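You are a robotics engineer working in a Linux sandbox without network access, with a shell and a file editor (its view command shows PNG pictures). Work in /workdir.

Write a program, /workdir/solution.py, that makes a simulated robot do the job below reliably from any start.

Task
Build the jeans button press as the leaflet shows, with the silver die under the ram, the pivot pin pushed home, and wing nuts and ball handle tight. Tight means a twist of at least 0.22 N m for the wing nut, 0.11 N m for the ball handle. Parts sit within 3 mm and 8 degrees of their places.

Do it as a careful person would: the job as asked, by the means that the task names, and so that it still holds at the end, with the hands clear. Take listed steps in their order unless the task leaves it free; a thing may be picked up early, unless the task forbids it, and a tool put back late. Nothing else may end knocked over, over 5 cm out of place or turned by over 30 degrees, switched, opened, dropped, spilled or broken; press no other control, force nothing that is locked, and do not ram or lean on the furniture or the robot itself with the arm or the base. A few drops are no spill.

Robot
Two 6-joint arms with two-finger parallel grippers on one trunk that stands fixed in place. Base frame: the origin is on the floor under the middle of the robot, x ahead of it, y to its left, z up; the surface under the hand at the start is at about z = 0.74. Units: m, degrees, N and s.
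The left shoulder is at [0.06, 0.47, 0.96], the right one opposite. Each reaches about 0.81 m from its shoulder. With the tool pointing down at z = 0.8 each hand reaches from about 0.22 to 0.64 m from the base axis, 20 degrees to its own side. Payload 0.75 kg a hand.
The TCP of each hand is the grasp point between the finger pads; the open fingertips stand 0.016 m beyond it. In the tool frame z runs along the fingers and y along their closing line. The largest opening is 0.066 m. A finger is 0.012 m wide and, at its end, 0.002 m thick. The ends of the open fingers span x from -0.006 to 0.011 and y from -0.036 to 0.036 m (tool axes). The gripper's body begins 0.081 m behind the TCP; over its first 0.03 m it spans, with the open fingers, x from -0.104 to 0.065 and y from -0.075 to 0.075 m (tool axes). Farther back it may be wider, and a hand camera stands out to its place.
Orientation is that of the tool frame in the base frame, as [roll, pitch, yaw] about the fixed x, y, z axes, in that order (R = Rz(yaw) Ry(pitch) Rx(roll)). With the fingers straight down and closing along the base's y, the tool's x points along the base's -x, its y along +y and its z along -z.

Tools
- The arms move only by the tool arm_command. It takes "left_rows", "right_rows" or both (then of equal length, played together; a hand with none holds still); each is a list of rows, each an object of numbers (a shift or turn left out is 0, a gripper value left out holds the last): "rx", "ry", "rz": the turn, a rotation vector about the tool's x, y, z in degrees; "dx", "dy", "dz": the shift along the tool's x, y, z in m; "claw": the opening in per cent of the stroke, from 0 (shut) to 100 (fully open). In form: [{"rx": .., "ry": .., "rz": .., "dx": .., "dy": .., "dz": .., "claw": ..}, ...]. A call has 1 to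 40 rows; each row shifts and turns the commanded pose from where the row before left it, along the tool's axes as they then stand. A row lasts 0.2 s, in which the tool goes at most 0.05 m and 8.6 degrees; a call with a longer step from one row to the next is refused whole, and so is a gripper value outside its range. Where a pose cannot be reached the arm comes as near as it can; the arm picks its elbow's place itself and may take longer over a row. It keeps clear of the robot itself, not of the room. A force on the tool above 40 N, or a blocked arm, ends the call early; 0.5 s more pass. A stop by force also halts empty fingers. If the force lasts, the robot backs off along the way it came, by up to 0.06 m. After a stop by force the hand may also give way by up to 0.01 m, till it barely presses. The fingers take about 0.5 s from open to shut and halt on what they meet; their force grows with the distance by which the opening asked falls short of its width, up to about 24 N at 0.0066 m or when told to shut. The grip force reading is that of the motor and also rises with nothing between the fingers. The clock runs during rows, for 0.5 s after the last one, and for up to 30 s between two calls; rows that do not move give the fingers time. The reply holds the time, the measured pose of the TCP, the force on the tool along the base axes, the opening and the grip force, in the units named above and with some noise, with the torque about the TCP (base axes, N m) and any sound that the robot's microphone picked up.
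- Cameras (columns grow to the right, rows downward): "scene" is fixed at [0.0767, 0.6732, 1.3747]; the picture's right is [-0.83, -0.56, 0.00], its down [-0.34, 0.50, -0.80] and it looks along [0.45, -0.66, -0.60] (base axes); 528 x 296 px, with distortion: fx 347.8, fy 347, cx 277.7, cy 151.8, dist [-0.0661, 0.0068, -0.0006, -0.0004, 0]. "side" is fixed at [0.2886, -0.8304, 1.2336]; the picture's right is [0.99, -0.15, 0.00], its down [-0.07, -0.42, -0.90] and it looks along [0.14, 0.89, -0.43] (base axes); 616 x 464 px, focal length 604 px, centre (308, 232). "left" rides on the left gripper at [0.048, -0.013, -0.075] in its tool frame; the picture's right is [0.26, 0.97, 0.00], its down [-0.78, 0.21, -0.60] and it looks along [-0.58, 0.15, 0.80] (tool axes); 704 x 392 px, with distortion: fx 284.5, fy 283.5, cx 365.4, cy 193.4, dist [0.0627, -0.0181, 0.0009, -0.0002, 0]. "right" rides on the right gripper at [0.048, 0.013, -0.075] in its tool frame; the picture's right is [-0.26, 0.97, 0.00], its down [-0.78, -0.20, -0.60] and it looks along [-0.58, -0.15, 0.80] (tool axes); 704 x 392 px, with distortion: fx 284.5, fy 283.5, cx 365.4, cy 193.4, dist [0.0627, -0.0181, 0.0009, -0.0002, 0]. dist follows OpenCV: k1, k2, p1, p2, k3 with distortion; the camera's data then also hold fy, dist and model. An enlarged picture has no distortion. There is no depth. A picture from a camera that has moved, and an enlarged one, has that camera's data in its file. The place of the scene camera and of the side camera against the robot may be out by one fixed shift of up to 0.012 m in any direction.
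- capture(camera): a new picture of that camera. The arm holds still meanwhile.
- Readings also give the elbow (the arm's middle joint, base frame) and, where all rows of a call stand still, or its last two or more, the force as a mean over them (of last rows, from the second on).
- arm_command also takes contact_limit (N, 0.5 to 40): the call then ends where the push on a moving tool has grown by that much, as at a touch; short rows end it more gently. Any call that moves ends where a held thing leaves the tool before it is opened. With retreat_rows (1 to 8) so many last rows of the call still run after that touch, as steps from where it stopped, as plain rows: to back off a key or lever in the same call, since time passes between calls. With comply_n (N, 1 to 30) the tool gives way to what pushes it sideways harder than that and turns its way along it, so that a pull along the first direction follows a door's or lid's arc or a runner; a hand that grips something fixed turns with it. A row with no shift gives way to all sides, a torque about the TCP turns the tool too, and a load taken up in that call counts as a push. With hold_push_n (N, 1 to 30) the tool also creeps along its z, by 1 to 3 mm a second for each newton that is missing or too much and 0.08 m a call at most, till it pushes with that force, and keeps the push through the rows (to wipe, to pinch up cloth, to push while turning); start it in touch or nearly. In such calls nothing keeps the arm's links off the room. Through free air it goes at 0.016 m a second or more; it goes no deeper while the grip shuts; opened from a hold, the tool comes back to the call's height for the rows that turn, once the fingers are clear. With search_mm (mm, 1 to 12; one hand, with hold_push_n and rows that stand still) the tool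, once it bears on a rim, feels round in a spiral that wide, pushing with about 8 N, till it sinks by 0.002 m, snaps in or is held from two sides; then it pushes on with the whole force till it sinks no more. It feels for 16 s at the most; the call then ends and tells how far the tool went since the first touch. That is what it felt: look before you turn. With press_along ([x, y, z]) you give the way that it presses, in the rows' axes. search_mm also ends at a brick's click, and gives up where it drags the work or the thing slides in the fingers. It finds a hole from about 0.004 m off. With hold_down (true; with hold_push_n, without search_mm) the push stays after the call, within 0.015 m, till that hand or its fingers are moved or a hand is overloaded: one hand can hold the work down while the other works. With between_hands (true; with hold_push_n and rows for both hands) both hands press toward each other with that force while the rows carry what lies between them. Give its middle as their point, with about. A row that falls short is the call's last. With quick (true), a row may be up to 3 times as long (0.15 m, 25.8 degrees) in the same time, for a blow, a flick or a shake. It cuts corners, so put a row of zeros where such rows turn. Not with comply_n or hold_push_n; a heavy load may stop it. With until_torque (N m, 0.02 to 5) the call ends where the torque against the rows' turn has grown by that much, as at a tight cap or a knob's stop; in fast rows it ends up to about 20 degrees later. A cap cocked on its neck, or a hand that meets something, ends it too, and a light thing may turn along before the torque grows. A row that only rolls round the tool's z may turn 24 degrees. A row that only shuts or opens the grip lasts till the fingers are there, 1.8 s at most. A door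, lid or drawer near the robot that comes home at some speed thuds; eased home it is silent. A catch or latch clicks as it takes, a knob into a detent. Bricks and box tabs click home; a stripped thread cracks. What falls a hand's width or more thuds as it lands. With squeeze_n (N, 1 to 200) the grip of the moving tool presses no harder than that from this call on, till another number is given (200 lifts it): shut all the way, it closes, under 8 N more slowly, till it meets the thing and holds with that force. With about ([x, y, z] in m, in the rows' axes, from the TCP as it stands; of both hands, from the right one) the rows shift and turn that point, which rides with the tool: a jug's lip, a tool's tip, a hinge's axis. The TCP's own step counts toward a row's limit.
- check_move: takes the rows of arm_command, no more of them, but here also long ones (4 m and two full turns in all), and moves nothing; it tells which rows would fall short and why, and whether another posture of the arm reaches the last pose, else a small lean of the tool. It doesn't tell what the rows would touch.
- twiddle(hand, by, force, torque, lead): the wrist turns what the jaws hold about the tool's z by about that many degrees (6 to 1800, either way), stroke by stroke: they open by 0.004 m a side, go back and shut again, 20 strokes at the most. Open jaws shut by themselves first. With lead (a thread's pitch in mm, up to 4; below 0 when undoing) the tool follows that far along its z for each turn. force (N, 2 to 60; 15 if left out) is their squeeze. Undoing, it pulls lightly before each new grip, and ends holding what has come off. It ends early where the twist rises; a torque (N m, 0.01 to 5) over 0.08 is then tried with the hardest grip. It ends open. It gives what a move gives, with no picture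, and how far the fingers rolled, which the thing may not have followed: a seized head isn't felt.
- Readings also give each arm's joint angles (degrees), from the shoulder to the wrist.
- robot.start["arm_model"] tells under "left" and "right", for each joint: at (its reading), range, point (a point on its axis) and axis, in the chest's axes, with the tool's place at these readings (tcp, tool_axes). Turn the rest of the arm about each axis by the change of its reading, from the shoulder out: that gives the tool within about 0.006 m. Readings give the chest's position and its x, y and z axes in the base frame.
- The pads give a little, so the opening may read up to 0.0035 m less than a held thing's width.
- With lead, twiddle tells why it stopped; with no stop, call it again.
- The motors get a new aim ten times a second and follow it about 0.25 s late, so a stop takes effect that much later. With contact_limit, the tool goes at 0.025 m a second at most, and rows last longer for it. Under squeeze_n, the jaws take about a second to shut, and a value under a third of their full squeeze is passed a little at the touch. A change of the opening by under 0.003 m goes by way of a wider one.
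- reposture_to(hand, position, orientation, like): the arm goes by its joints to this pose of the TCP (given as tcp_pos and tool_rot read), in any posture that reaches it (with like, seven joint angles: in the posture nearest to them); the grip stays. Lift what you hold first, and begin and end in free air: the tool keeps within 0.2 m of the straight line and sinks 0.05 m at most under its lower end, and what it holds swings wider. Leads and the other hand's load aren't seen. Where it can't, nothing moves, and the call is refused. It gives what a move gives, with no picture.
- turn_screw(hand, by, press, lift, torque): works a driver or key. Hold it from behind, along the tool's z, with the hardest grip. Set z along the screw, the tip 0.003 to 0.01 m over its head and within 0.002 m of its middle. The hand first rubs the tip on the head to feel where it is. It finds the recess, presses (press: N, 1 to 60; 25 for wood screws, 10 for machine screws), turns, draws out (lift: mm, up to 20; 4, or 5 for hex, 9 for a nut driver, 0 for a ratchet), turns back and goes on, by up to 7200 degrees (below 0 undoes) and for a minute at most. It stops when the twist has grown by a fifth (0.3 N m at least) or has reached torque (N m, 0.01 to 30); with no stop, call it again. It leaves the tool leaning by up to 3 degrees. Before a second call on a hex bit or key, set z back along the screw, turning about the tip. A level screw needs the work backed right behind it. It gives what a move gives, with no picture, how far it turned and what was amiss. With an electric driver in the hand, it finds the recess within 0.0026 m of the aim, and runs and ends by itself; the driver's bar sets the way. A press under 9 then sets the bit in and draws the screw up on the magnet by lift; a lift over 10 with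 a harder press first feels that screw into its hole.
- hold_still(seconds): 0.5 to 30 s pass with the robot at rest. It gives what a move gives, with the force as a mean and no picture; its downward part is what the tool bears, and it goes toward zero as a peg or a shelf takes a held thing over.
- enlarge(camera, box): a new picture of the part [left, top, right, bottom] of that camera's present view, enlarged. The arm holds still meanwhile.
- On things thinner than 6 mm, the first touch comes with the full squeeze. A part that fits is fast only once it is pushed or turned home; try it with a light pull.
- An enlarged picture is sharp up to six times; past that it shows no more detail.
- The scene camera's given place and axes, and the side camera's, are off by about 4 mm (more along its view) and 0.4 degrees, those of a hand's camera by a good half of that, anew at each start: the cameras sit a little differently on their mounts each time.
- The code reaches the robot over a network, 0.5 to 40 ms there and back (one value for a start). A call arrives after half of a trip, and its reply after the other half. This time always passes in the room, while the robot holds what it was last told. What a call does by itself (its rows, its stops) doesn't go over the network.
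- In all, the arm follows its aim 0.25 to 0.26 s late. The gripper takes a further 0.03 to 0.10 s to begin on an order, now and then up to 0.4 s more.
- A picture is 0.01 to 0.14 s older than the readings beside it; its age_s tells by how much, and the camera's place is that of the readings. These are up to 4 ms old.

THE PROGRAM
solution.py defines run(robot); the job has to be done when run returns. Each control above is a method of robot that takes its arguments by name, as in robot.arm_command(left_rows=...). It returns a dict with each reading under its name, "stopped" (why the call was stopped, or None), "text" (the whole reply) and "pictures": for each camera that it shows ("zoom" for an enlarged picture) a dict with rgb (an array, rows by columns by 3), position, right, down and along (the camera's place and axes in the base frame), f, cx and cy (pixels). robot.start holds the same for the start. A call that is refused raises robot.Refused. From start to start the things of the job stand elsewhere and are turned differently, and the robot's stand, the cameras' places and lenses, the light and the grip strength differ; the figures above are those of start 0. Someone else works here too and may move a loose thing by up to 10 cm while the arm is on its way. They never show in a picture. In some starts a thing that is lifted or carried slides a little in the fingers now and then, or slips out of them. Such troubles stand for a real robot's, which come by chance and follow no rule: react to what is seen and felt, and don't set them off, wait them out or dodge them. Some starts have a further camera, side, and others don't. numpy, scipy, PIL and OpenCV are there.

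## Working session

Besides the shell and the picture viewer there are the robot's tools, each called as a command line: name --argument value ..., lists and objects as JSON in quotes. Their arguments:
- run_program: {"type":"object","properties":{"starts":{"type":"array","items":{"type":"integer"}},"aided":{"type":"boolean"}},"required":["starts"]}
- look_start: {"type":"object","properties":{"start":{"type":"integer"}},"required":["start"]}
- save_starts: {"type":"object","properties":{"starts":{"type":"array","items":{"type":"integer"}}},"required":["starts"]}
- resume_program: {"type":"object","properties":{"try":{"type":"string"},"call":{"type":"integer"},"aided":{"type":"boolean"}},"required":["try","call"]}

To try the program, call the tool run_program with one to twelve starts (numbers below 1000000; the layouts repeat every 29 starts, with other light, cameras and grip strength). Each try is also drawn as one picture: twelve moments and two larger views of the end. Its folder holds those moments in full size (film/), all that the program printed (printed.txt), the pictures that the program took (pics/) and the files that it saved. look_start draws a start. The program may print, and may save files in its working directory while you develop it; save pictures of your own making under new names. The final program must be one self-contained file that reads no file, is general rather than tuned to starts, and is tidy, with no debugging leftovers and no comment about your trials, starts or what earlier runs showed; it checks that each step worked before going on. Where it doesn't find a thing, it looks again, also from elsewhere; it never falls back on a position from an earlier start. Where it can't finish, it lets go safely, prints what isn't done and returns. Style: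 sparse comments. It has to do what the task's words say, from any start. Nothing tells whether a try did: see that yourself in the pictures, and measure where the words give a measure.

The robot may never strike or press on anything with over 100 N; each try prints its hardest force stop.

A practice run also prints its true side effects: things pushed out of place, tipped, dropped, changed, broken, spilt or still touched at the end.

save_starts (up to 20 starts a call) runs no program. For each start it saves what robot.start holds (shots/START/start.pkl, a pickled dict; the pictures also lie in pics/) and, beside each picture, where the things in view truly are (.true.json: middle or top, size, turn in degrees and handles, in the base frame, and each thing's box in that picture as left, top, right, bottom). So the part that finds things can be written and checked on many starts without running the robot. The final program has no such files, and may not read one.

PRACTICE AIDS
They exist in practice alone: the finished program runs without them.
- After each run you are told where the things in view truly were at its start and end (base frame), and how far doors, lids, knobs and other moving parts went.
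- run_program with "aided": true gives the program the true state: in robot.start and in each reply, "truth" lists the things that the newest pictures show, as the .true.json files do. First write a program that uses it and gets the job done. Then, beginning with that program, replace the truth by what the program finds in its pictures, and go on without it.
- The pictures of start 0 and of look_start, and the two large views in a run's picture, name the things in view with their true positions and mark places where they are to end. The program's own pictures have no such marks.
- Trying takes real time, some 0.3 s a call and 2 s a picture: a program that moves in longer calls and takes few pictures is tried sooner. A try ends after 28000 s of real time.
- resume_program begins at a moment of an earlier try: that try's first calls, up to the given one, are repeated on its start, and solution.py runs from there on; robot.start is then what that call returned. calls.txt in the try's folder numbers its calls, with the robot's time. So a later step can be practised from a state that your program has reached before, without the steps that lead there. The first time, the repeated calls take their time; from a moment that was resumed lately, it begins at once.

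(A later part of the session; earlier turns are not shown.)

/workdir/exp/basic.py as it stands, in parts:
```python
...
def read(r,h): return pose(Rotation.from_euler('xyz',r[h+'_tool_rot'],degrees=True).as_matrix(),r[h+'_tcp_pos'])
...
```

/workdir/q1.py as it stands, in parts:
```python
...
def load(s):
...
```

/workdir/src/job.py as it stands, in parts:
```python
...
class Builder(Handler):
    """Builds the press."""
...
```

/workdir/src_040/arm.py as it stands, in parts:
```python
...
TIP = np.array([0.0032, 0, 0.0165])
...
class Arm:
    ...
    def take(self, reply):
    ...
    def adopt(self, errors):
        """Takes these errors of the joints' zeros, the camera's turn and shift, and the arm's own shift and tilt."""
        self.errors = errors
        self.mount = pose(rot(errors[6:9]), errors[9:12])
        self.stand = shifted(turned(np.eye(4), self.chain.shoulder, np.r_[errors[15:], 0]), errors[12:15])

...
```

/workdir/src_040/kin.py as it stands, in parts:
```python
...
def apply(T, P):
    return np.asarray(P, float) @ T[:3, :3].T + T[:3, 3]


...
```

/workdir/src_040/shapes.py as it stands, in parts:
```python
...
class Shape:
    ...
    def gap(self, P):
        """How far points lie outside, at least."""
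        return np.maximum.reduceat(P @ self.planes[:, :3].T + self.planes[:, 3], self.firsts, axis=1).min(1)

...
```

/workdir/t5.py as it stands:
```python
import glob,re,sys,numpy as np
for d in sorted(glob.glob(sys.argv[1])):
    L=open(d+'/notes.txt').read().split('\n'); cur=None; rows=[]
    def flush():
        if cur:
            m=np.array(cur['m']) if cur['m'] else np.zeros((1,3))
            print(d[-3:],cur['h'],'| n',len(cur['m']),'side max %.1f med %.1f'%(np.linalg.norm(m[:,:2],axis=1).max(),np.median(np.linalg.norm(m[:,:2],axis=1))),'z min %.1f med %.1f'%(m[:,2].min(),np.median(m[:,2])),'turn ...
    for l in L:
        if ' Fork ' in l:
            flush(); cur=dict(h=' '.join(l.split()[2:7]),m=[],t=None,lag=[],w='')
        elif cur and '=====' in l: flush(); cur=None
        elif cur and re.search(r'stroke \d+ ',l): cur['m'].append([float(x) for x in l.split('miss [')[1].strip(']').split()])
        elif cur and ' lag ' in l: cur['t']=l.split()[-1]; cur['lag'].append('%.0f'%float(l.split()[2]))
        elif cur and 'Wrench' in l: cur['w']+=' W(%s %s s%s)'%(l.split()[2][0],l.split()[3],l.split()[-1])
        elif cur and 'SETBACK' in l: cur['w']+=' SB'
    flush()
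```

```bash
cd /workdir && export OMP_NUM_THREADS=1; grep -n -A7 "def fingers" src/shapes.py; grep -n -B1 -A4 "'wing nut'" src/shapes.py; sed -n 1,75p src/shapes.py; python t5.py 'runs/040_*' | cut -c1-170; grep -n "brass" tmp/mock_18.txt | head -8
```

```text
139:def fingers(opening):
140-    """Both fingers in the tool's frame, so many mm apart."""
141-    blade = [(x, y, 16.5) for x in (-2, 8.5) for y in (0, 2)] + [(x, y, -45) for x in (-17, 23) for y in (3, 24)]
142-    root = [(x, y, z) for x, z in ((23, -45), (32, -52), (32, -58), (24, -82), (-20, -82), (-22, -58), (-17, -45)) for y in (3, 25)]
143-    return Shape([Solid([(x, side * (opening / 2 + y), z) for x, y, z in part]) for part in (blade, root) for side in (1, -1)])
144-
145-
146-@functools.lru_cache(None)
119-    'washer': Shape([lathe([(9, 0), (9, 2)])], [ring((0, 0, 2), 7.4), ring((0, 0, 0), 7.4, -UP)]),
120:    'wing nut': Shape([lathe([(7, 0), (7, 8.9)]), slab(WING, -1.3, 1.3), slab([(-x, z) for x, z in WING], -1.3, 1.3)],
121-                      [ring((0, 0, 8.9), 6.8), ring((0, 0, 0), 6.8, -UP)]),
122-    'silver die': die(11, 0),
123-    'brass die': die(9, 8),
124-    'black die': die(9, 12),


class Solid:
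    """A convex body, given by its corners in mm."""

    def __init__(self, corners):
        P = self.corners = np.asarray(corners, float) / 1000
        hull = ConvexHull(P)
        eq = hull.equations
        self.planes = eq[np.unique(np.round(eq * [1, 1, 1, 100], 3), axis=0, return_index=True)[1]]
        face, k = np.nonzero(hull.neighbors > np.arange(len(eq))[:, None])
        edges = np.stack([P[hull.simplices[face, (k + 1) % 3]], P[hull.simplices[face, (k + 2) % 3]],
                          eq[face, :3], eq[hull.neighbors[face, k], :3]], 1)
        self.edges = edges[np.sum(edges[:, 2] * edges[:, 3], 1) < 0.99999]
        self.triangles = P[hull.simplices]


def box(x0, x1, y0, y1, z0, z1):
    return Solid([(x, y, z) for x in (x0, x1) for y in (y0, y1) for z in (z0, z1)])


def slab(outline, y0, y1):
    return Solid([(x, y, z) for x, z in outline for y in (y0, y1)])


def lathe(profile, x=0, y=0, sides=24):
    turn = np.arange(sides) * 2 * np.pi / sides
    return Solid([(x + r * math.cos(a), y + r * math.sin(a), z) for r, z in profile for a in turn])


def ring(centre, diameter, normal=UP):
    """The rim of a hole or a mark on a flat face, as edges."""
    normal = unit(normal)
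    u = unit(np.cross(normal, [0.9, 0.1, 0.3]))
    turn = np.linspace(0, 2 * np.pi, 25)[:, None]
    P = (centre + diameter / 2 * (np.cos(turn) * u + np.sin(turn) * np.cross(normal, u))) / 1000
    return np.stack([P[:-1], P[1:], np.tile(normal, (24, 1)), np.tile(normal, (24, 1))], 1)


class Shape:
    """Convex bodies joined to one thing; lengthwise is how much its long edges count against the short ones."""

    def __init__(self, solids, rings=(), lengthwise=1.0):
        self.solids, self.rings, self.lengthwise = solids, list(rings), lengthwise
        self.planes = np.vstack([s.planes for s in solids])
        self.firsts = np.cumsum([0] + [len(s.planes) for s in solids[:-1]])
        self.edges = np.vstack([s.edges for s in solids] + list(rings))
        bend = np.sum(self.edges[:, 2] * self.edges[:, 3], 1)
        self.sharp = (bend < 0.8) | (bend > 0.999999)
        self.corners = np.vstack([s.corners for s in solids])
        self.middle = (self.corners.min(0) + self.corners.max(0)) / 2
        self.radius = np.linalg.norm(self.corners - self.middle, axis=1).max()

    def decks(self):
        """The middle, half sides and height of each body that stands on the ground."""
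        spans = [(s.corners.min(0), s.corners.max(0)) for s in self.solids]
        return np.array([[*(low + high)[:2] / 2, *(high - low)[:2] / 2, high[2]] for low, high in spans if low[2] < 0.001])

    def gap(self, P):
        """How far points lie outside, at least."""
        return np.maximum.reduceat(P @ self.planes[:, :3].T + self.planes[:, 3], self.firsts, axis=1).min(1)

    def hides(self, P, eye, grow=-0.0002):
        start = P @ self.planes[:, :3].T + self.planes[:, 3] - grow
        fall = start - (self.planes[:, :3] @ eye + self.planes[:, 3] - grow)
        t = start / np.where(np.abs(fall) < 1e-12, 1e-12, fall)
        enter = np.maximum.reduceat(np.where(fall > -1e-12, t, 0), self.firsts, axis=1)
        leave = np.minimum.reduceat(np.where(fall > -1e-12, 1, t), self.firsts, axis=1)
        return (np.maximum(enter, 0) < np.minimum(leave, 1)).any(1)

    def outline(self, eye, count):
        """Points on the edges that face eye, and the edges' directions."""
        E = self.edges
        front = np.einsum('ijk,ik->ij', E[:, 2:], eye - E[:, 0]) > 0
320 left 24 135 -150 2.97 | n 12 side max 6.8 med 1.6 z min -4.2 med -3.5 turns 5.84 lags -8 -9 -10 -15 -7 9  W(l 27 s0.219)
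320 right 30 270 -20 3.31 | n 15 side max 6.2 med 2.4 z min -4.3 med -2.9 turns 6.55 lags -2 -5 -15 -5 -7 -6 -7 -3  W(r 21 s0.0155)
321 left 18 90 -40 1.42 | n 12 side max 5.0 med 3.2 z min -5.9 med -5.2 turns 5.91 lags -6 -8 -4 -3 2  W(l 15 s-0.195)
321 right 30 255 -30 3.24 | n 15 side max 10.3 med 4.8 z min -5.0 med -1.9 turns 7.31 lags 6 21 13 21 2 3 -7 -13  W(r 21 s0.112)
322 left 21 75 -30 1.57 | n 13 side max 4.5 med 1.8 z min -5.0 med -3.8 turns 5.89 lags -6 -5 -5 -9 -7  W(l 15 s-0.00965)
322 right 33 240 -50 3.92 | n 17 side max 10.7 med 7.7 z min -10.8 med -2.1 turns 7.07 lags 77 32 -72 20 16 40 23 39 38  W(r 24 s0.393) SB
322 right 30 255 -30 4 | n 6 side max 12.0 med 3.4 z min -3.1 med -0.9 turns 9.26 lags 55 -16 -3 -7 52 -13 
323 left 27 135 -150 3.13 | n 13 side max 5.7 med 2.3 z min -3.2 med -2.0 turns 5.88 lags -3 -5 -9 6 4 -11  W(r 27 s-0.28)
323 right 30 270 -30 3.28 | n 13 side max 4.7 med 3.7 z min -5.7 med -4.2 turns 6.61 lags -2 -5 -6 -1 -7 -2  W(r 21 s0.153)
324 left 27 135 -150 3.4 | n 13 side max 8.2 med 3.6 z min -4.8 med -2.4 turns 5.88 lags -25 -10 -6 -7 40 -4 -3  W(l 27 s0.279)
324 right 30 255 -40 3.29 | n 12 side max 4.3 med 1.6 z min -3.0 med -1.7 turns 5.57 lags -11 -10 -12 -12 -21  W(r 21 s0.176)
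324 right 30 255 -30 3.57 | n 2 side max 3.2 med 2.5 z min -2.6 med -2.3 turns 5.81 lags -17 -14  W(r 21 s0.0692)
324 right 30 255 -30 3.48 | n 2 side max 5.5 med 4.1 z min -3.0 med -3.0 turns 6.15 lags 9 -12  W(r 24 s-0.0387)
325 left 21 120 -140 1.88 | n 12 side max 1.6 med 1.2 z min -4.1 med -1.9 turns 5.88 lags -9 -11 -8 -11 -2  W(l 15 s0.00493)
325 right 30 255 -30 3.26 | n 14 side max 3.4 med 1.8 z min -2.9 med -2.2 turns 6.47 lags -12 -10 -13 -13 -8 -7 -12  W(r 30 s-0.15)
328 left 24 135 -150 3.05 | n 13 side max 8.6 med 4.9 z min -3.5 med -2.9 turns 6 lags -8 -8 -1 -0 -9 37 8  W(l 27 s0.223)
328 right 30 255 -30 3.36 | n 16 side max 9.7 med 2.3 z min -8.3 med -2.2 turns 7.59 lags -3 -10 29 -5 -9 -6 -8 -20 -0  W(r 21 s0.133)
330 left 24 135 -150 2.74 | n 13 side max 10.6 med 6.0 z min -4.2 med -2.1 turns 6.22 lags 79 17 -9 8 0  W(l 21 s0.257)
330 right 30 255 -30 3.49 | n 18 side max 6.9 med 2.4 z min -4.4 med -2.9 turns 5.39 lags -10 -5 -29 -2 -0 0 -31 -23 -4 -27  W(r 21 s0.139)
330 right 30 270 -30 3.37 | n 3 side max 3.4 med 3.3 z min -3.5 med -2.0 turns 6.13 lags -16 -5 -8  W(r 21 s0.0844)
333 left 18 90 -50 1.59 | n 12 side max 3.7 med 3.0 z min -5.9 med -5.3 turns 5.91 lags -5 -4 -3 -3 -3  W(l 15 s-0.199)
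333 right 30 270 -20 3.34 | n 14 side max 6.4 med 3.5 z min -4.1 med -2.2 turns 6.6 lags -4 -9 -6 -5 -6 -0 -3  W(r 21 s0.0984)
334 left 18 75 -30 1.54 | n 12 side max 3.7 med 1.8 z min -3.8 med -3.3 turns 5.88 lags -10 -5 -8 -6 -3  W(l 15 s-0.107)
336 left 21 120 -160 2.03 | n 12 side max 5.2 med 3.9 z min -3.4 med -3.0 turns 5.83 lags -7 -8 -8 -8 -8 -2  W(l 21 s-0.0926) W(l 18 s0.303)
336 right 30 270 -30 3.33 | n 13 side max 3.3 med 1.4 z min -3.9 med -1.8 turns 5.79 lags -9 -8 -5 -9 -12 -24  W(r 21 s0.114)
336 right 30 270 -30 3.29 | n 2 side max 2.3 med 1.6 z min -2.6 med -1.0 turns 6.22 lags -20 -9  W(r 27 s0.298)
337 left 24 135 -150 2.22 | n 13 side max 8.4 med 4.6 z min -3.9 med -3.6 turns 5.93 lags -8 -10 -9 -1 -12 38 -4  W(l 18 s0.218)
337 right 30 270 -20 3.23 | n 12 side max 4.4 med 2.1 z min -4.2 med -2.3 turns 5.53 lags -11 -11 -5 -23  W(r 21 s0.0719)
337 right 30 270 -20 3.24 | n 3 side max 3.8 med 2.5 z min -5.0 med -1.5 turns 6.34 lags -4 -9 -1  W(r 27 s0.14)
1:[0] stage? brass die inf inf
224:[450] ===== brass die clock 664 pics 94 cpu 148
225:[450] SETBACK no way to grip the brass die 
228:[453] ===== brass die clock 673 pics 94 cpu 149
229:[453] SETBACK no way to grip the brass die 
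232:[456] ===== brass die clock 683 pics 94 cpu 150
233:[456] SETBACK no way to grip the brass die 
236:[459] ===== brass die clock 694 pics 94 cpu 151
```

```bash
cd /workdir && export OMP_NUM_THREADS=1; grep -n "^WING" src/shapes.py; cat > k8.py <<'EOF'
import numpy as np, math, itertools
from scipy.spatial.transform import Rotation as Ro
g={}
for n in 'kin cam shapes'.split(): exec(open(f'src/{n}.py').read(),g)
W=np.array(g['WING'],float)
from scipy.spatial import ConvexHull
eq=ConvexHull(W).equations
def finger(op,side):
    P=[]
    for b in np.arange(0,30,0.7):
        f=b/61.5; x0,x1=-2-15*f-3.2,8.5+14.5*f-3.2; y0,y1=3*f,2+22*f
        for x in np.linspace(x0,x1,12):
            for y in (y0,y1): P.append((x,side*(op/2+y),-b))
    return np.array(P)
def margins(tilt,H,tips,op,spins=np.arange(0,360,10)):
    t=math.radians(tilt); L=Ro.from_rotvec([0,t,0]).as_matrix(); out=[]
    F=[finger(op,s) for s in (1,-1)]
    for sp in spins:
        R=L@Ro.from_rotvec([0,0,math.radians(sp)]).as_matrix()*(1,-1,-1)
        tip=np.array([-(H-tips)*math.tan(t),0,tips]); row=[]
        for f in F:
            P=f@R.T+tip; r=np.hypot(P[:,0],P[:,1]); h=P[:,2]
            hub=np.maximum(r-7,h-8.9).min()
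            depth=-(np.c_[r,h]@eq[:,:2].T+eq[:,2]).max(1)
            outer=-(np.c_[r,h]@eq[:,:2].T+eq[:,2])[:,(eq[:,0]>0.2)&(eq[:,1]>-0.3)|(eq[:,1]>0.5)].max(1)
            ins=depth>0
            phi=np.degrees(np.arctan2(P[:,1],P[:,0]))-sp
            mid=phi[np.argmin(np.abs(f[:,0])+np.abs(f[:,2]))]
            rel=(phi-mid+180)%360-180+mid-np.degrees(1.3/r)
            k=np.argmin(np.where(ins,rel,1e9))
            row+= [hub,outer.max(),(rel[k]%180) if ins.any() else np.nan,r[k],h[k],h.min()]
        out.append(row)
    return np.array(out)
if __name__=='__main__':
    np.set_printoptions(precision=1,suppress=True,linewidth=150)
    print(W.tolist())
    for tilt in (18,24,30,33):
        tips=max(4.5,13.5*math.sin(math.radians(tilt)))
        for H,tp,op in ((11,tips,21),(11,tips+3,21),(11,tips-2,21),(8,tips,21),(8,tips-2,21),(9,tips,23),(11,tips,24)):
            m=margins(tilt,H,tp,op)
            print(tilt,H,round(tp,1),op,'hub',m[:,[0,6]].min().round(1),'engage min',m[:,[1,7]].min().round(1),'best of two',m[:,[1,7]].max(1).min().round(1),'lag diff',np.nanmax(np.abs((m[:,2]-m[:,8]+90)%180-90)).round(0),'low',m[:,[5,11]].min().round(1))
    m=margins(33,11,7.35,21); print(np.c_[np.arange(0,360,10),m][:18])
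EOF
python k8.py
```

```text
108:WING = [(6, 0.5), (7, 0.5), (16.8, 7.7), (16.8, 17.1), (10.9, 17.1), (6, 9)]
[[6.0, 0.5], [7.0, 0.5], [16.8, 7.7], [16.8, 17.1], [10.9, 17.1], [6.0, 9.0]]
18 11 4.5 21 hub 0.9 engage min 4.9 best of two 6.3 lag diff 11.0 low 0.3
18 11 7.5 21 hub 1.9 engage min 4.5 best of two 5.6 lag diff 12.0 low 3.3
18 11 2.5 21 hub 0.2 engage min 4.9 best of two 6.3 lag diff 10.0 low -1.7
18 8 4.5 21 hub 1.9 engage min 5.3 best of two 6.3 lag diff 16.0 low 0.3
18 8 2.5 21 hub 1.2 engage min 5.4 best of two 6.3 lag diff 15.0 low -1.7
18 9 4.5 23 hub 2.5 engage min 4.8 best of two 5.3 lag diff 14.0 low 0.0
18 11 4.5 24 hub 2.3 engage min 4.2 best of two 4.8 lag diff 9.0 low -0.1
24 11 5.5 21 hub 0.2 engage min 4.7 best of two 6.3 lag diff 12.0 low -0.0
24 11 8.5 21 hub 1.5 engage min 3.5 best of two 5.7 lag diff 15.0 low 3.0
24 11 3.5 21 hub -0.7 engage min 4.6 best of two 6.3 lag diff 9.0 low -2.0
24 8 5.5 21 hub 1.5 engage min 4.7 best of two 6.2 lag diff 19.0 low -0.0
24 8 3.5 21 hub 0.6 engage min 5.2 best of two 6.3 lag diff 18.0 low -2.0
24 9 5.5 23 hub 2.0 engage min 4.7 best of two 5.3 lag diff 16.0 low -0.4
24 11 5.5 24 hub 1.5 engage min 4.0 best of two 4.8 lag diff 10.0 low -0.6
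30 11 6.7 21 hub -0.3 engage min 4.1 best of two 6.2 lag diff 14.0 low -0.0
30 11 9.8 21 hub 1.4 engage min 1.3 best of two 5.4 lag diff 21.0 low 3.0
30 11 4.7 21 hub -1.5 engage min 4.4 best of two 6.3 lag diff 10.0 low -2.0
30 8 6.7 21 hub 1.4 engage min 3.7 best of two 6.0 lag diff 26.0 low -0.0
30 8 4.7 21 hub 0.2 engage min 4.7 best of two 6.3 lag diff 21.0 low -2.0
30 9 6.7 23 hub 1.7 engage min 3.7 best of two 5.3 lag diff 20.0 low -0.5
30 11 6.7 24 hub 1.0 engage min 3.9 best of two 4.8 lag diff 13.0 low -0.7
33 11 7.4 21 hub -0.5 engage min 3.3 best of two 6.1 lag diff 15.0 low -0.0
33 11 10.4 21 hub 1.4 engage min 0.3 best of two 5.2 lag diff 35.0 low 3.0
33 11 5.4 21 hub -1.8 engage min 4.3 best of two 6.3 lag diff 11.0 low -2.0
33 8 7.4 21 hub 1.4 engage min 2.6 best of two 5.9 lag diff 29.0 low -0.0
33 8 5.4 21 hub 0.1 engage min 4.1 best of two 6.3 lag diff 22.0 low -2.0
33 9 7.4 23 hub 1.6 engage min 2.7 best of two 5.3 lag diff 22.0 low -0.5
33 11 7.4 24 hub 0.7 engage min 3.2 best of two 4.8 lag diff 14.0 low -0.8
[[  0.    3.5   6.1  51.4  12.5  10.2   4.5   3.5   6.1  37.4  16.7  14.4   4.5]
 [ 10.    2.9   6.3  49.4  12.4   9.1   3.3   3.7   5.7  34.9  16.5  15.5   5.5]
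 [ 20.    2.3   6.2  47.3  12.1   8.1   2.3   3.6   5.3  32.1  16.1  16.8   6.6]
 [ 30.    1.6   6.3  45.2  11.8   6.9   1.4   3.7   5.   32.   14.9  17.    7.7]
 [ 40.    1.    6.9  43.2  11.4   5.8   0.8   3.7   4.8  34.4  13.6  16.8   8.8]
 [ 50.    0.5   7.4  41.5  10.8   4.8   0.3   3.8   4.6  36.1  12.7  16.9   9.9]
 [ 60.    0.    7.3  40.2  10.2   3.8   0.    4.    4.3  38.7  12.   17.   10.9]
 [ 70.   -0.3   7.3  39.7   9.6   2.9  -0.    4.1   4.2  42.2  11.5  16.9  11.7]
 [ 80.   -0.5   7.4  40.2   8.9   2.2   0.1   4.2   3.7  46.2  11.2  16.6  12.5]
 [ 90.   -0.6   7.2  42.1   8.3   1.6   0.5   4.2   3.3  48.5  11.   16.7  13.1]
 [100.   -0.5   7.3  45.4   7.8   1.2   0.2   4.2   3.7  50.9  11.   16.6  12.5]
 [110.   -0.3   7.2  50.1   7.5   1.   -0.    4.2   4.1  51.9  10.8  16.9  11.8]
 [120.    0.    7.3  49.5  16.6  10.9   0.    4.    4.3  54.1  11.1  16.3  10.9]
 [130.    0.5   7.4  47.9  16.6  10.9   0.3   3.9   4.6  54.7  10.8  16.9   9.9]
 [140.    1.    6.9  46.3  16.6  11.1   0.8   3.7   4.8  55.9  11.   16.6   8.9]
 [150.    1.6   6.3  44.6  16.6  11.5   1.5   3.7   5.   55.2  12.4  12.7   7.8]
 [160.    2.3   6.1  42.8  16.6  12.1   2.4   3.7   5.3  54.2  12.5  12.    6.6]
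 [170.    2.9   6.3  40.7  16.5  12.9   3.4   3.7   5.7  52.8  12.5  11.2   5.6]]
```

```bash
cd /workdir && export OMP_NUM_THREADS=1; python t5.py 'runs/03[6789]_*' | grep -E "right (30|33|36)|left (30|33)" | cut -c1-150; cat > k9.py <<'EOF'
import pickle, sys, numpy as np
g={}
for n in 'kin cam shapes fit arm scene plan find job devlog'.split(): exec(compile(open(f'src/{n}.py').read(),f'src/{n}.py','exec'),g)
globals().update({k:v for k,v in g.items() if not k.startswith('__')})
np.set_printoptions(precision=1,suppress=True,linewidth=170)
run,state,k,a,b_=sys.argv[1:6]
S=pickle.load(open(state,'rb')); L=pickle.load(open(f'runs/{run}/log.pkl','rb'))
class R: start=S['start']; Refused=Exception
b=Builder(R); 
for arm,d in zip(b.arms,S['arms']): arm.__dict__.update(d); arm.adopt(arm.errors)
for p,d in zip([b.scene.board,b.scene.holders,b.scene.base]+b.scene.parts,S['parts']): p.__dict__.update(d)
nut=b.scene.parts[int(k)]; arm=b.arms[int(k)-3]
for n,name,kw,r in L:
    if int(a)<=n<=int(b_) and arm.side+'_tcp_pos' in r and name in('arm_command','reposture_to'):
        arm.take(r); T=arm.tool; tip=apply(T,TIP)-nut.seat.P[:3,3]
        rows=kw.get(arm.side+'_rows',[])
        print(n,name[:3],len(rows),'q',np.degrees(arm.q),'tip',tip*1e3,'w %.0f'%(arm.width*1e3),'F',np.array(r[arm.side+'_force']),'tw %.2f'%arm.twist, r.get('stopped') or '')
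EOF
python k9.py 041_start322 runs/040_start322/state_4in.pkl 4 474 520; python k9.py 040_start322 runs/040_start322/state_4in.pkl 4 474 510
```

```text
475 arm 4 q [47.  47.5 66.  14.4 33.1 -1.1] tip [ -7.7 -11.2  36.7] w 43 F [-5.2 -4.5  0.5] tw 0.00 
476 arm 4 q [47.  49.3 63.7 14.5 33.9 -1.2] tip [-4.7 -6.8 30. ] w 43 F [-4.3 -4.9  0.5] tw 0.04 
477 arm 5 q [47.1 51.8 60.9 14.5 33.7 -1. ] tip [ 0.   0.1 20.6] w 43 F [-4.3 -3.8  1.9] tw -0.02 
478 rep 0 q [47.5 51.8 60.8 12.8 33.7  0.3] tip [-0.6  0.3 20.1] w 43 F [-4.1 -4.6  0.5] tw -0.00 
479 rep 0 q [47.6 51.9 60.8 11.9 33.7  1. ] tip [-0.3  0.  19.8] w 43 F [-0.7 -1.3 -0.1] tw 0.00 
480 arm 7 q [ 48.1  52.   64.   12.6  28.3 -37.2] tip [-2.1  1.5  7.8] w 43 F [ 0.2  0.3 -0.7] tw 0.02 
481 rep 0 q [ 48.1  51.9  63.4  12.3  28.3 -35.9] tip [ 0.4  3.6 12.2] w 43 F [-2.  -3.  -0.6] tw -0.02 
482 arm 1 q [ 48.1  51.9  63.2  11.7  28.1 -35.1] tip [ 2.6  4.4 14.5] w 21 F [-2.4 -3.1 -1. ] tw 0.01 
483 rep 0 q [ 48.1  51.9  63.2  11.9  28.5 -34.6] tip [ 1.3  4.1 14. ] w 21 F [-0.6 -1.2 -1. ] tw -0.03 
484 arm 40 q [ 48.9  51.7  63.6  11.4  29.2 138.8] tip [-7.4 11.5 15. ] w 21 F [0.9 2.8 1.4] tw 0.03 
485 arm 7 q [ 48.8  51.6  64.    9.5  28.8 118.3] tip [-5.6  7.7 12.9] w 20 F [-5.7 -2.7  3.6] tw -0.06 
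486 arm 1 q [ 48.7  51.6  64.1   8.9  28.6 118.5] tip [-3.9  6.9 12.9] w 42 F [-2.9  0.2  1.3] tw -0.00 
487 rep 0 q [ 48.2  51.5  64.5  13.3  27.8 119.7] tip [-4.2  9.  14. ] w 42 F [-1.4  2.7  3.8] tw 0.11 
488 rep 0 q [ 48.   51.4  64.7  14.1  27.9 119.4] tip [-4.   7.2 13.8] w 42 F [-1.7  3.7  2.9] tw 0.07 
492 arm 13 q [48.  51.2 67.3 12.6 18.7 21.8] tip [ 9.5  9.1 15.9] w 43 F [-1.3 -1.3  0. ] tw -0.04 
493 rep 0 q [46.3 53.1 60.3 13.1 31.  22.8] tip [14.4 -1.8 14.9] w 43 F [-4.7 -4.8  0.5] tw 0.03 
494 rep 0 q [46.3 54.9 56.6 15.5 34.7 20.4] tip [11.4  4.4 12.6] w 43 F [-5.4 -5.4  1.2] tw 0.01 
495 arm 1 q [46.3 55.1 56.4 15.5 35.1 20.4] tip [11.2  4.  11.8] w 21 F [-5.2 -4.9  0.2] tw 0.03 
496 arm 16 q [ 46.2  54.8  56.6  16.3  35.9 137.6] tip [11.3  7.  16. ] w 21 F [7.5 7.  3.1] tw 0.09 
497 arm 7 q [ 46.2  54.7  57.6  15.8  34.2 117.8] tip [12.   5.  11.7] w 21 F [2.5 3.5 0.7] tw 0.02 
498 arm 1 q [ 46.3  54.7  57.6  15.6  34.6 117.8] tip [10.3  4.9 10.8] w 42 F [-1.8  1.8  0.8] tw 0.00 
499 arm 21 q [ 46.6  54.6  56.6  16.7  35.1 -77.6] tip [10.8  7.1 16.7] w 43 F [-2.3 -3.3 -0.3] tw -0.03 
500 rep 0 q [ 46.7  54.7  57.3  16.7  34.5 -80.4] tip [ 9.6  5.7 12.3] w 43 F [3.3 3.1 0.2] tw 0.03 
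501 arm 1 q [ 46.6  54.6  57.7  17.   33.6 -80.8] tip [10.4  5.8 11.4] w 21 F [5.3 4.  1. ] tw 0.08 
502 arm 24 q [ 46.1  54.2  58.   16.3  34.4 138.4] tip [12.6  5.  16.3] w 21 F [4.  2.5 3. ] tw 0.05 
503 arm 7 q [ 45.8  53.9  59.2  16.3  32.6 117.7] tip [15.1  2.  14.5] w 21 F [ 1.8  1.8 -0.4] tw 0.00 
504 arm 1 q [ 45.8  53.9  59.2  16.1  32.8 117.8] tip [15.   1.5 14.2] w 43 F [0.1 0.3 0.1] tw -0.02 
505 rep 0 q [ 46.7  53.9  59.3  14.1  32.4 118.9] tip [10.6  4.5 12.2] w 43 F [ 4.7  3.9 -1. ] tw 0.00 
506 arm 21 q [ 47.1  53.8  58.7  15.   31.9 -77.5] tip [10.9  7.8 16.9] w 43 F [ 0.8  0.5 -0.1] tw -0.02 
507 rep 0 q [ 47.2  53.9  59.1  14.2  32.2 -78.8] tip [ 9.9  4.7 12.9] w 43 F [ 3.2  2.7 -0.8] tw -0.03 
508 arm 1 q [ 47.1  53.8  59.4  14.1  32.1 -78.8] tip [ 9.8  3.6 11.8] w 21 F [4.5 4.3 1.5] tw -0.00 
509 rep 0 q [ 47.1  53.9  59.9  14.8  30.6 -78.4] tip [10.7  5.4 11. ] w 21 F [3.4 3.3 1.1] tw 0.03 
510 arm 24 q [ 46.5  53.4  60.1  14.6  31.7 137.7] tip [12.8  3.8 15.1] w 21 F [3.5 1.  2.5] tw 0.03 
511 arm 7 q [ 46.3  53.2  60.8  14.6  30.5 117.7] tip [14.3  2.2 14.3] w 21 F [2.3 3.5 0.5] tw -0.01 
512 arm 1 q [ 46.3  53.2  60.8  14.6  30.5 117.7] tip [14.1  1.8 14. ] w 43 F [0.8 1.  0. ] tw 0.02 
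513 rep 0 q [ 46.8  53.3  60.9  13.9  30.5 118.6] tip [10.6  4.1 12.8] w 43 F [ 1.8  2.5 -0.1] tw -0.01 
514 arm 21 q [ 47.3  53.2  60.8  15.2  29.5 -77.6] tip [10.   6.9 15. ] w 43 F [-1.1 -1.5 -0.5] tw -0.03 
515 rep 0 q [ 47.4  53.2  60.7  13.   30.3 -77.6] tip [10.3  3.6 13.2] w 43 F [ 0.9  0.5 -0.2] tw 0.00 
516 arm 1 q [ 47.4  53.2  60.7  13.2  30.3 -77.8] tip [10.   3.9 13.4] w 21 F [-1.5 -0.8 -0.9] tw -0.04 
517 rep 0 q [ 47.4  54.3  58.1  12.1  33.  -76. ] tip [11.4  4.2 12.1] w 21 F [-5.5 -5.5 -0.4] tw -0.01 
518 arm 24 q [ 47.   53.7  59.1  11.9  32.8 137.8] tip [12.1  4.2 15.3] w 22 F [4.3 2.8 3.2] tw 0.06 
519 arm 7 q [ 46.7  53.4  60.1  12.2  31.5 117.8] tip [13.7  2.1 14.2] w 21 F [ 3.   1.9 -0.2] tw 0.02 
520 arm 1 q [ 46.7  53.4  60.1  12.2  31.4 117.8] tip [13.7  2.  14.1] w 43 F [ 0.6  0.8 -0.1] tw -0.01 
475 arm 4 q [46.8 47.3 66.3 14.8 32.8 -1.8] tip [ -6.7 -12.1  37.8] w 43 F [-3.8 -4.3  0.5] tw -0.00 
476 arm 3 q [47.  48.5 64.8 14.7 33.3 -1.6] tip [-6.5 -8.2 32.5] w 43 F [-5.4 -4.4  0.4] tw 0.05 
477 arm 6 q [47.1 51.3 61.5 14.5 33.8 -1.3] tip [-1.7 -1.4 22.1] w 43 F [-3.3 -4.9  0. ] tw -0.00 
478 rep 0 q [47.2 51.6 61.3 14.9 33.4 -1.4] tip [-1.4  0.7 21.2] w 43 F [-1.4 -2.7  0.7] tw -0.00 
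479 rep 0 q [47.2 51.6 61.2 14.3 33.9 -0.9] tip [-1.8 -1.2 19.9] w 43 F [-4.  -4.4  1.2] tw -0.01 
480 arm 7 q [ 47.2  51.5  60.6  14.6  34.4 -37. ] tip [-0.2  0.7 24.4] w 43 F [-1.  -1.4 -0.9] tw -0.02 
481 rep 0 q [ 47.3  51.6  61.4  14.7  33.7 -37.6] tip [-1.7 -0.5 20.1] w 43 F [ 1.8  2.  -0.8] tw 0.01 
482 arm 1 q [ 47.3  51.6  61.3  15.4  33.9 -38.5] tip [-3.   0.3 20.3] w 21 F [4.2 3.  0.4] tw -0.03 
483 arm 40 q [ 48.1  51.5  63.9  15.   29.8 137.9] tip [-7.3  9.  15.3] w 21 F [-0.4  1.   2.2] tw 0.12 
484 arm 7 q [ 47.5  51.4  60.7  13.4  34.8 118.5] tip [-2.2  5.3 27.4] w 21 F [-2.6  0.7 -0.5] tw -0.03 
485 arm 1 q [ 47.   51.3  60.5  13.4  35.1 117.9] tip [ 2.8  1.5 29. ] w 43 F [-2.5 -2.9 -1.1] tw -0.03 
489 arm 13 q [47.3 51.4 62.2 13.5 32.5 25. ] tip [-2.1 -0.4 19.2] w 43 F [-1.  -0.7  0.1] tw -0.02 
490 arm 1 q [47.3 51.4 62.3 13.5 32.3 25. ] tip [-2.1 -0.4 18.7] w 21 F [ 3.4  4.3 -1.1] tw 0.06 
491 arm 16 q [ 47.9  51.2  64.4  13.6  28.4 138.3] tip [-1.   6.8 18. ] w 21 F [4.1 4.7 2.3] tw 0.13 
492 arm 7 q [ 47.3  51.   62.1  12.5  32.9 118.8] tip [ 1.9  0.9 24.8] w 20 F [-2.3 -2.2  0.4] tw 0.01 
493 arm 1 q [ 47.3  51.   62.1  13.   33.  117.9] tip [ 1.2  1.8 25.4] w 43 F [-1.2 -1.4 -0.3] tw 0.05 
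494 arm 21 q [ 47.7  51.   62.2  13.8  32.1 -77.5] tip [ 0.3  2.7 24.8] w 43 F [-2.1 -1.1 -0.8] tw -0.01 
495 rep 0 q [ 47.7  51.1  62.5  13.7  32.1 -77.5] tip [-1.   0.8 21.6] w 43 F [ 3.   4.2 -0.5] tw 0.00 
496 arm 1 q [ 47.8  51.   62.7  13.3  32.1 -77.3] tip [-1.4 -0.2 20.4] w 20 F [ 2.8  3.2 -1.2] tw -0.01 
497 arm 24 q [ 48.5  50.9  65.9  13.1  26.7 138.2] tip [-6.5  8.6 14.5] w 21 F [-0.7  0.9  2.9] tw 0.07 
498 arm 7 q [ 48.2  50.8  63.1  12.2  32.  117.9] tip [-6.8  6.  22.9] w 22 F [-8.1 -3.4  0.3] tw -0.01 
499 arm 1 q [ 47.4  50.7  63.1  12.1  31.5 117.8] tip [ 2.2  0.9 24.5] w 44 F [ 0.9  0.1 -0.3] tw -0.03 
500 arm 21 q [ 47.9  50.7  63.3  13.4  30.8 -77.8] tip [-0.8  2.5 23.3] w 44 F [-1.8 -1.5 -0.9] tw -0.03 
501 rep 0 q [ 48.   50.7  63.5  12.1  30.7 -75.9] tip [-0.3  0.2 21.2] w 44 F [ 3.6  2.1 -0.7] tw 0.01 
502 arm 1 q [ 48.   50.7  64.1  12.4  30.5 -76. ] tip [-2.8 -1.4 17.3] w 20 F [ 3.3  3.9 -1.1] tw 0.02 
503 arm 24 q [ 48.1  50.2  67.1  11.9  25.3 138.3] tip [-1.4  3.3 16.2] w 20 F [0.2 0.1 0. ] tw -0.01 
504 arm 7 q [ 47.9  50.1  65.1  11.9  28.9 118.1] tip [-1.4  2.8 23. ] w 21 F [-4.9 -3.2 -0.7] tw 0.00 
505 arm 1 q [ 47.5  50.2  65.   12.3  28.9 117.4] tip [ 1.3  1.1 23.5] w 43 F [-1.4 -0.5  0.1] tw 0.04 
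506 arm 21 q [ 48.   50.2  65.2  13.8  28.  -78.1] tip [-0.6  2.1 22.5] w 43 F [-2.3 -3.1 -1.1] tw 0.05 
507 rep 0 q [ 48.1  50.1  65.2  12.6  28.9 -76.5] tip [-2.1 -0.4 20.7] w 43 F [-0.9 -1.1 -0.6] tw 0.01 
508 arm 1 q [ 48.1  50.1  65.2  12.6  28.9 -76.5] tip [-2.2 -0.3 20.8] w 21 F [ 2.   1.4 -0.9] tw 0.01 
509 arm 24 q [ 48.3  49.6  69.5  12.1  21.5 138. ] tip [-1.7  3.5 15.5] w 21 F [2.5 2.7 0.6] tw 0.02 
510 arm 7 q [ 47.9  49.5  67.1  12.   26.  118.3] tip [-1.2  2.4 22.9] w 21 F [-3.7 -3.   0.1] tw -0.00 Traceback (most recent call last):
  File "/workdir/t5.py", line 3, in <module>
    L=open(d+'/notes.txt').read().split('\n'); cur=None; rows=[]
      ~~~~^^^^^^^^^^^^^^^^
FileNotFoundError: [Errno 2] No such file or directory: 'runs/038_start0/notes.txt'
```

```bash
cd /workdir && export OMP_NUM_THREADS=1; sed -n 104,118p src/shapes.py | cut -c1-220; cat > k10.py <<'EOF'
from k8 import *
S=g['SHAPES']; at=g['at']; apply=g['apply']
fr=S['frame']; wa=S['washer']
for side,x in (('B',85),('A',-85)):
  for tilt in (18,24,30,33,36):
    row=[]
    for yaw in (0,15,30,45,60):
        t=math.radians(tilt); Y=math.radians(yaw+(0 if x>0 else 180))
        L=Ro.from_rotvec([0,0,Y]).as_matrix()@Ro.from_rotvec([0,t,0]).as_matrix()
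        F=np.vstack([finger(43,s) for s in (1,-1)]); F=F[F[:,2]>-8]
        for tips in np.arange(3,16,0.25):
            tip=Ro.from_rotvec([0,0,Y]).as_matrix()@np.array([-(10-tips)*math.tan(t),0,tips])+(x,0,11.9)
            P=np.vstack([F@(L@Ro.from_rotvec([0,0,math.radians(sp)]).as_matrix()*(1,-1,-1)).T for sp in range(0,180,10)])+tip
            if fr.gap(P/1000).min()>0.0005: break
        row.append(tips)
    print(side,tilt,row,'drive',round(13.5*math.sin(t),1),'formula',round(21.5*math.sin(t),1))
EOF
python k10.py
```

```text
    return Shape([lathe([(3, 0), (3.8, 0.8), (3.8, 9.4)], sides=12), lathe([(radius, 9.4), (radius, 25.4)])],
                 [ring((0, 0, 25.4), recess)] if recess else [])


WING = [(6, 0.5), (7, 0.5), (16.8, 7.7), (16.8, 17.1), (10.9, 17.1), (6, 9)]
SHAPES = {
    'base': Shape([box(-124.8, 124.8, -54.8, 54.8, 0, 20), lathe([(3, 20), (3, 26), (2, 27)], 62, 13, 12)]
                  + [lathe([(3, 20), (3, 38), (2, 39)], x, 13, 12) for x in (-80, 90)],
                  [ring((x, -35, 20), d) for x, d in ((-45, 8.6), (15, 8.6), (-27, 7.9), (33, 7.9))]),
    'frame': Shape([box(-99.9, 99.9, -24, 24, 0, 9.9), box(14.3, 41.7, -13, 13, 9.9, 146),
                    box(14.3, 41.7, 6.6, 13.4, 146, 170), box(14.3, 41.7, -13.4, -6.6, 146, 170),
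                    slab([(0.5, 9.9), (14.3, 9.9), (14.3, 38.5)], -6, 6),
                    slab([(-17, 86), (14.3, 69), (14.3, 111), (-17, 106.7)], -9.5, 9.5), lathe([(16, 76.3), (16, 115)], -30.2)],
                   [ring((x, 0, 9.9), d) for x, d in ((-85, 7), (85, 7), (57, 7), (-30, 8.4))] + [ring((-30.2, 0, 115), 22.8)]
                   + [ring((28, 13.4 * s, 158.2), 6.5, (0, s, 0)) for s in (-1, 1)]),
B 18 [np.float64(4.25), np.float64(5.25), np.float64(5.75), np.float64(6.0), np.float64(6.0)] drive 4.2 formula 6.6
B 24 [np.float64(6.25), np.float64(7.5), np.float64(8.25), np.float64(8.5), np.float64(8.5)] drive 5.5 formula 8.7
B 30 [np.float64(8.25), np.float64(9.5), np.float64(10.5), np.float64(10.75), np.float64(10.75)] drive 6.7 formula 10.7
B 33 [np.float64(9.0), np.float64(10.5), np.float64(11.5), np.float64(11.75), np.float64(11.75)] drive 7.4 formula 11.7
B 36 [np.float64(10.0), np.float64(11.25), np.float64(12.5), np.float64(12.75), np.float64(12.75)] drive 7.9 formula 12.6
A 18 [np.float64(4.25), np.float64(5.25), np.float64(5.75), np.float64(6.0), np.float64(6.0)] drive 4.2 formula 6.6
A 24 [np.float64(6.25), np.float64(7.5), np.float64(8.25), np.float64(8.5), np.float64(8.5)] drive 5.5 formula 8.7
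A 30 [np.float64(8.25), np.float64(9.5), np.float64(10.25), np.float64(10.75), np.float64(10.75)] drive 6.7 formula 10.7
A 33 [np.float64(9.0), np.float64(10.5), np.float64(11.5), np.float64(11.75), np.float64(11.75)] drive 7.4 formula 11.7
A 36 [np.float64(10.0), np.float64(11.25), np.float64(12.5), np.float64(12.75), np.float64(12.75)] drive 7.9 formula 12.6
```

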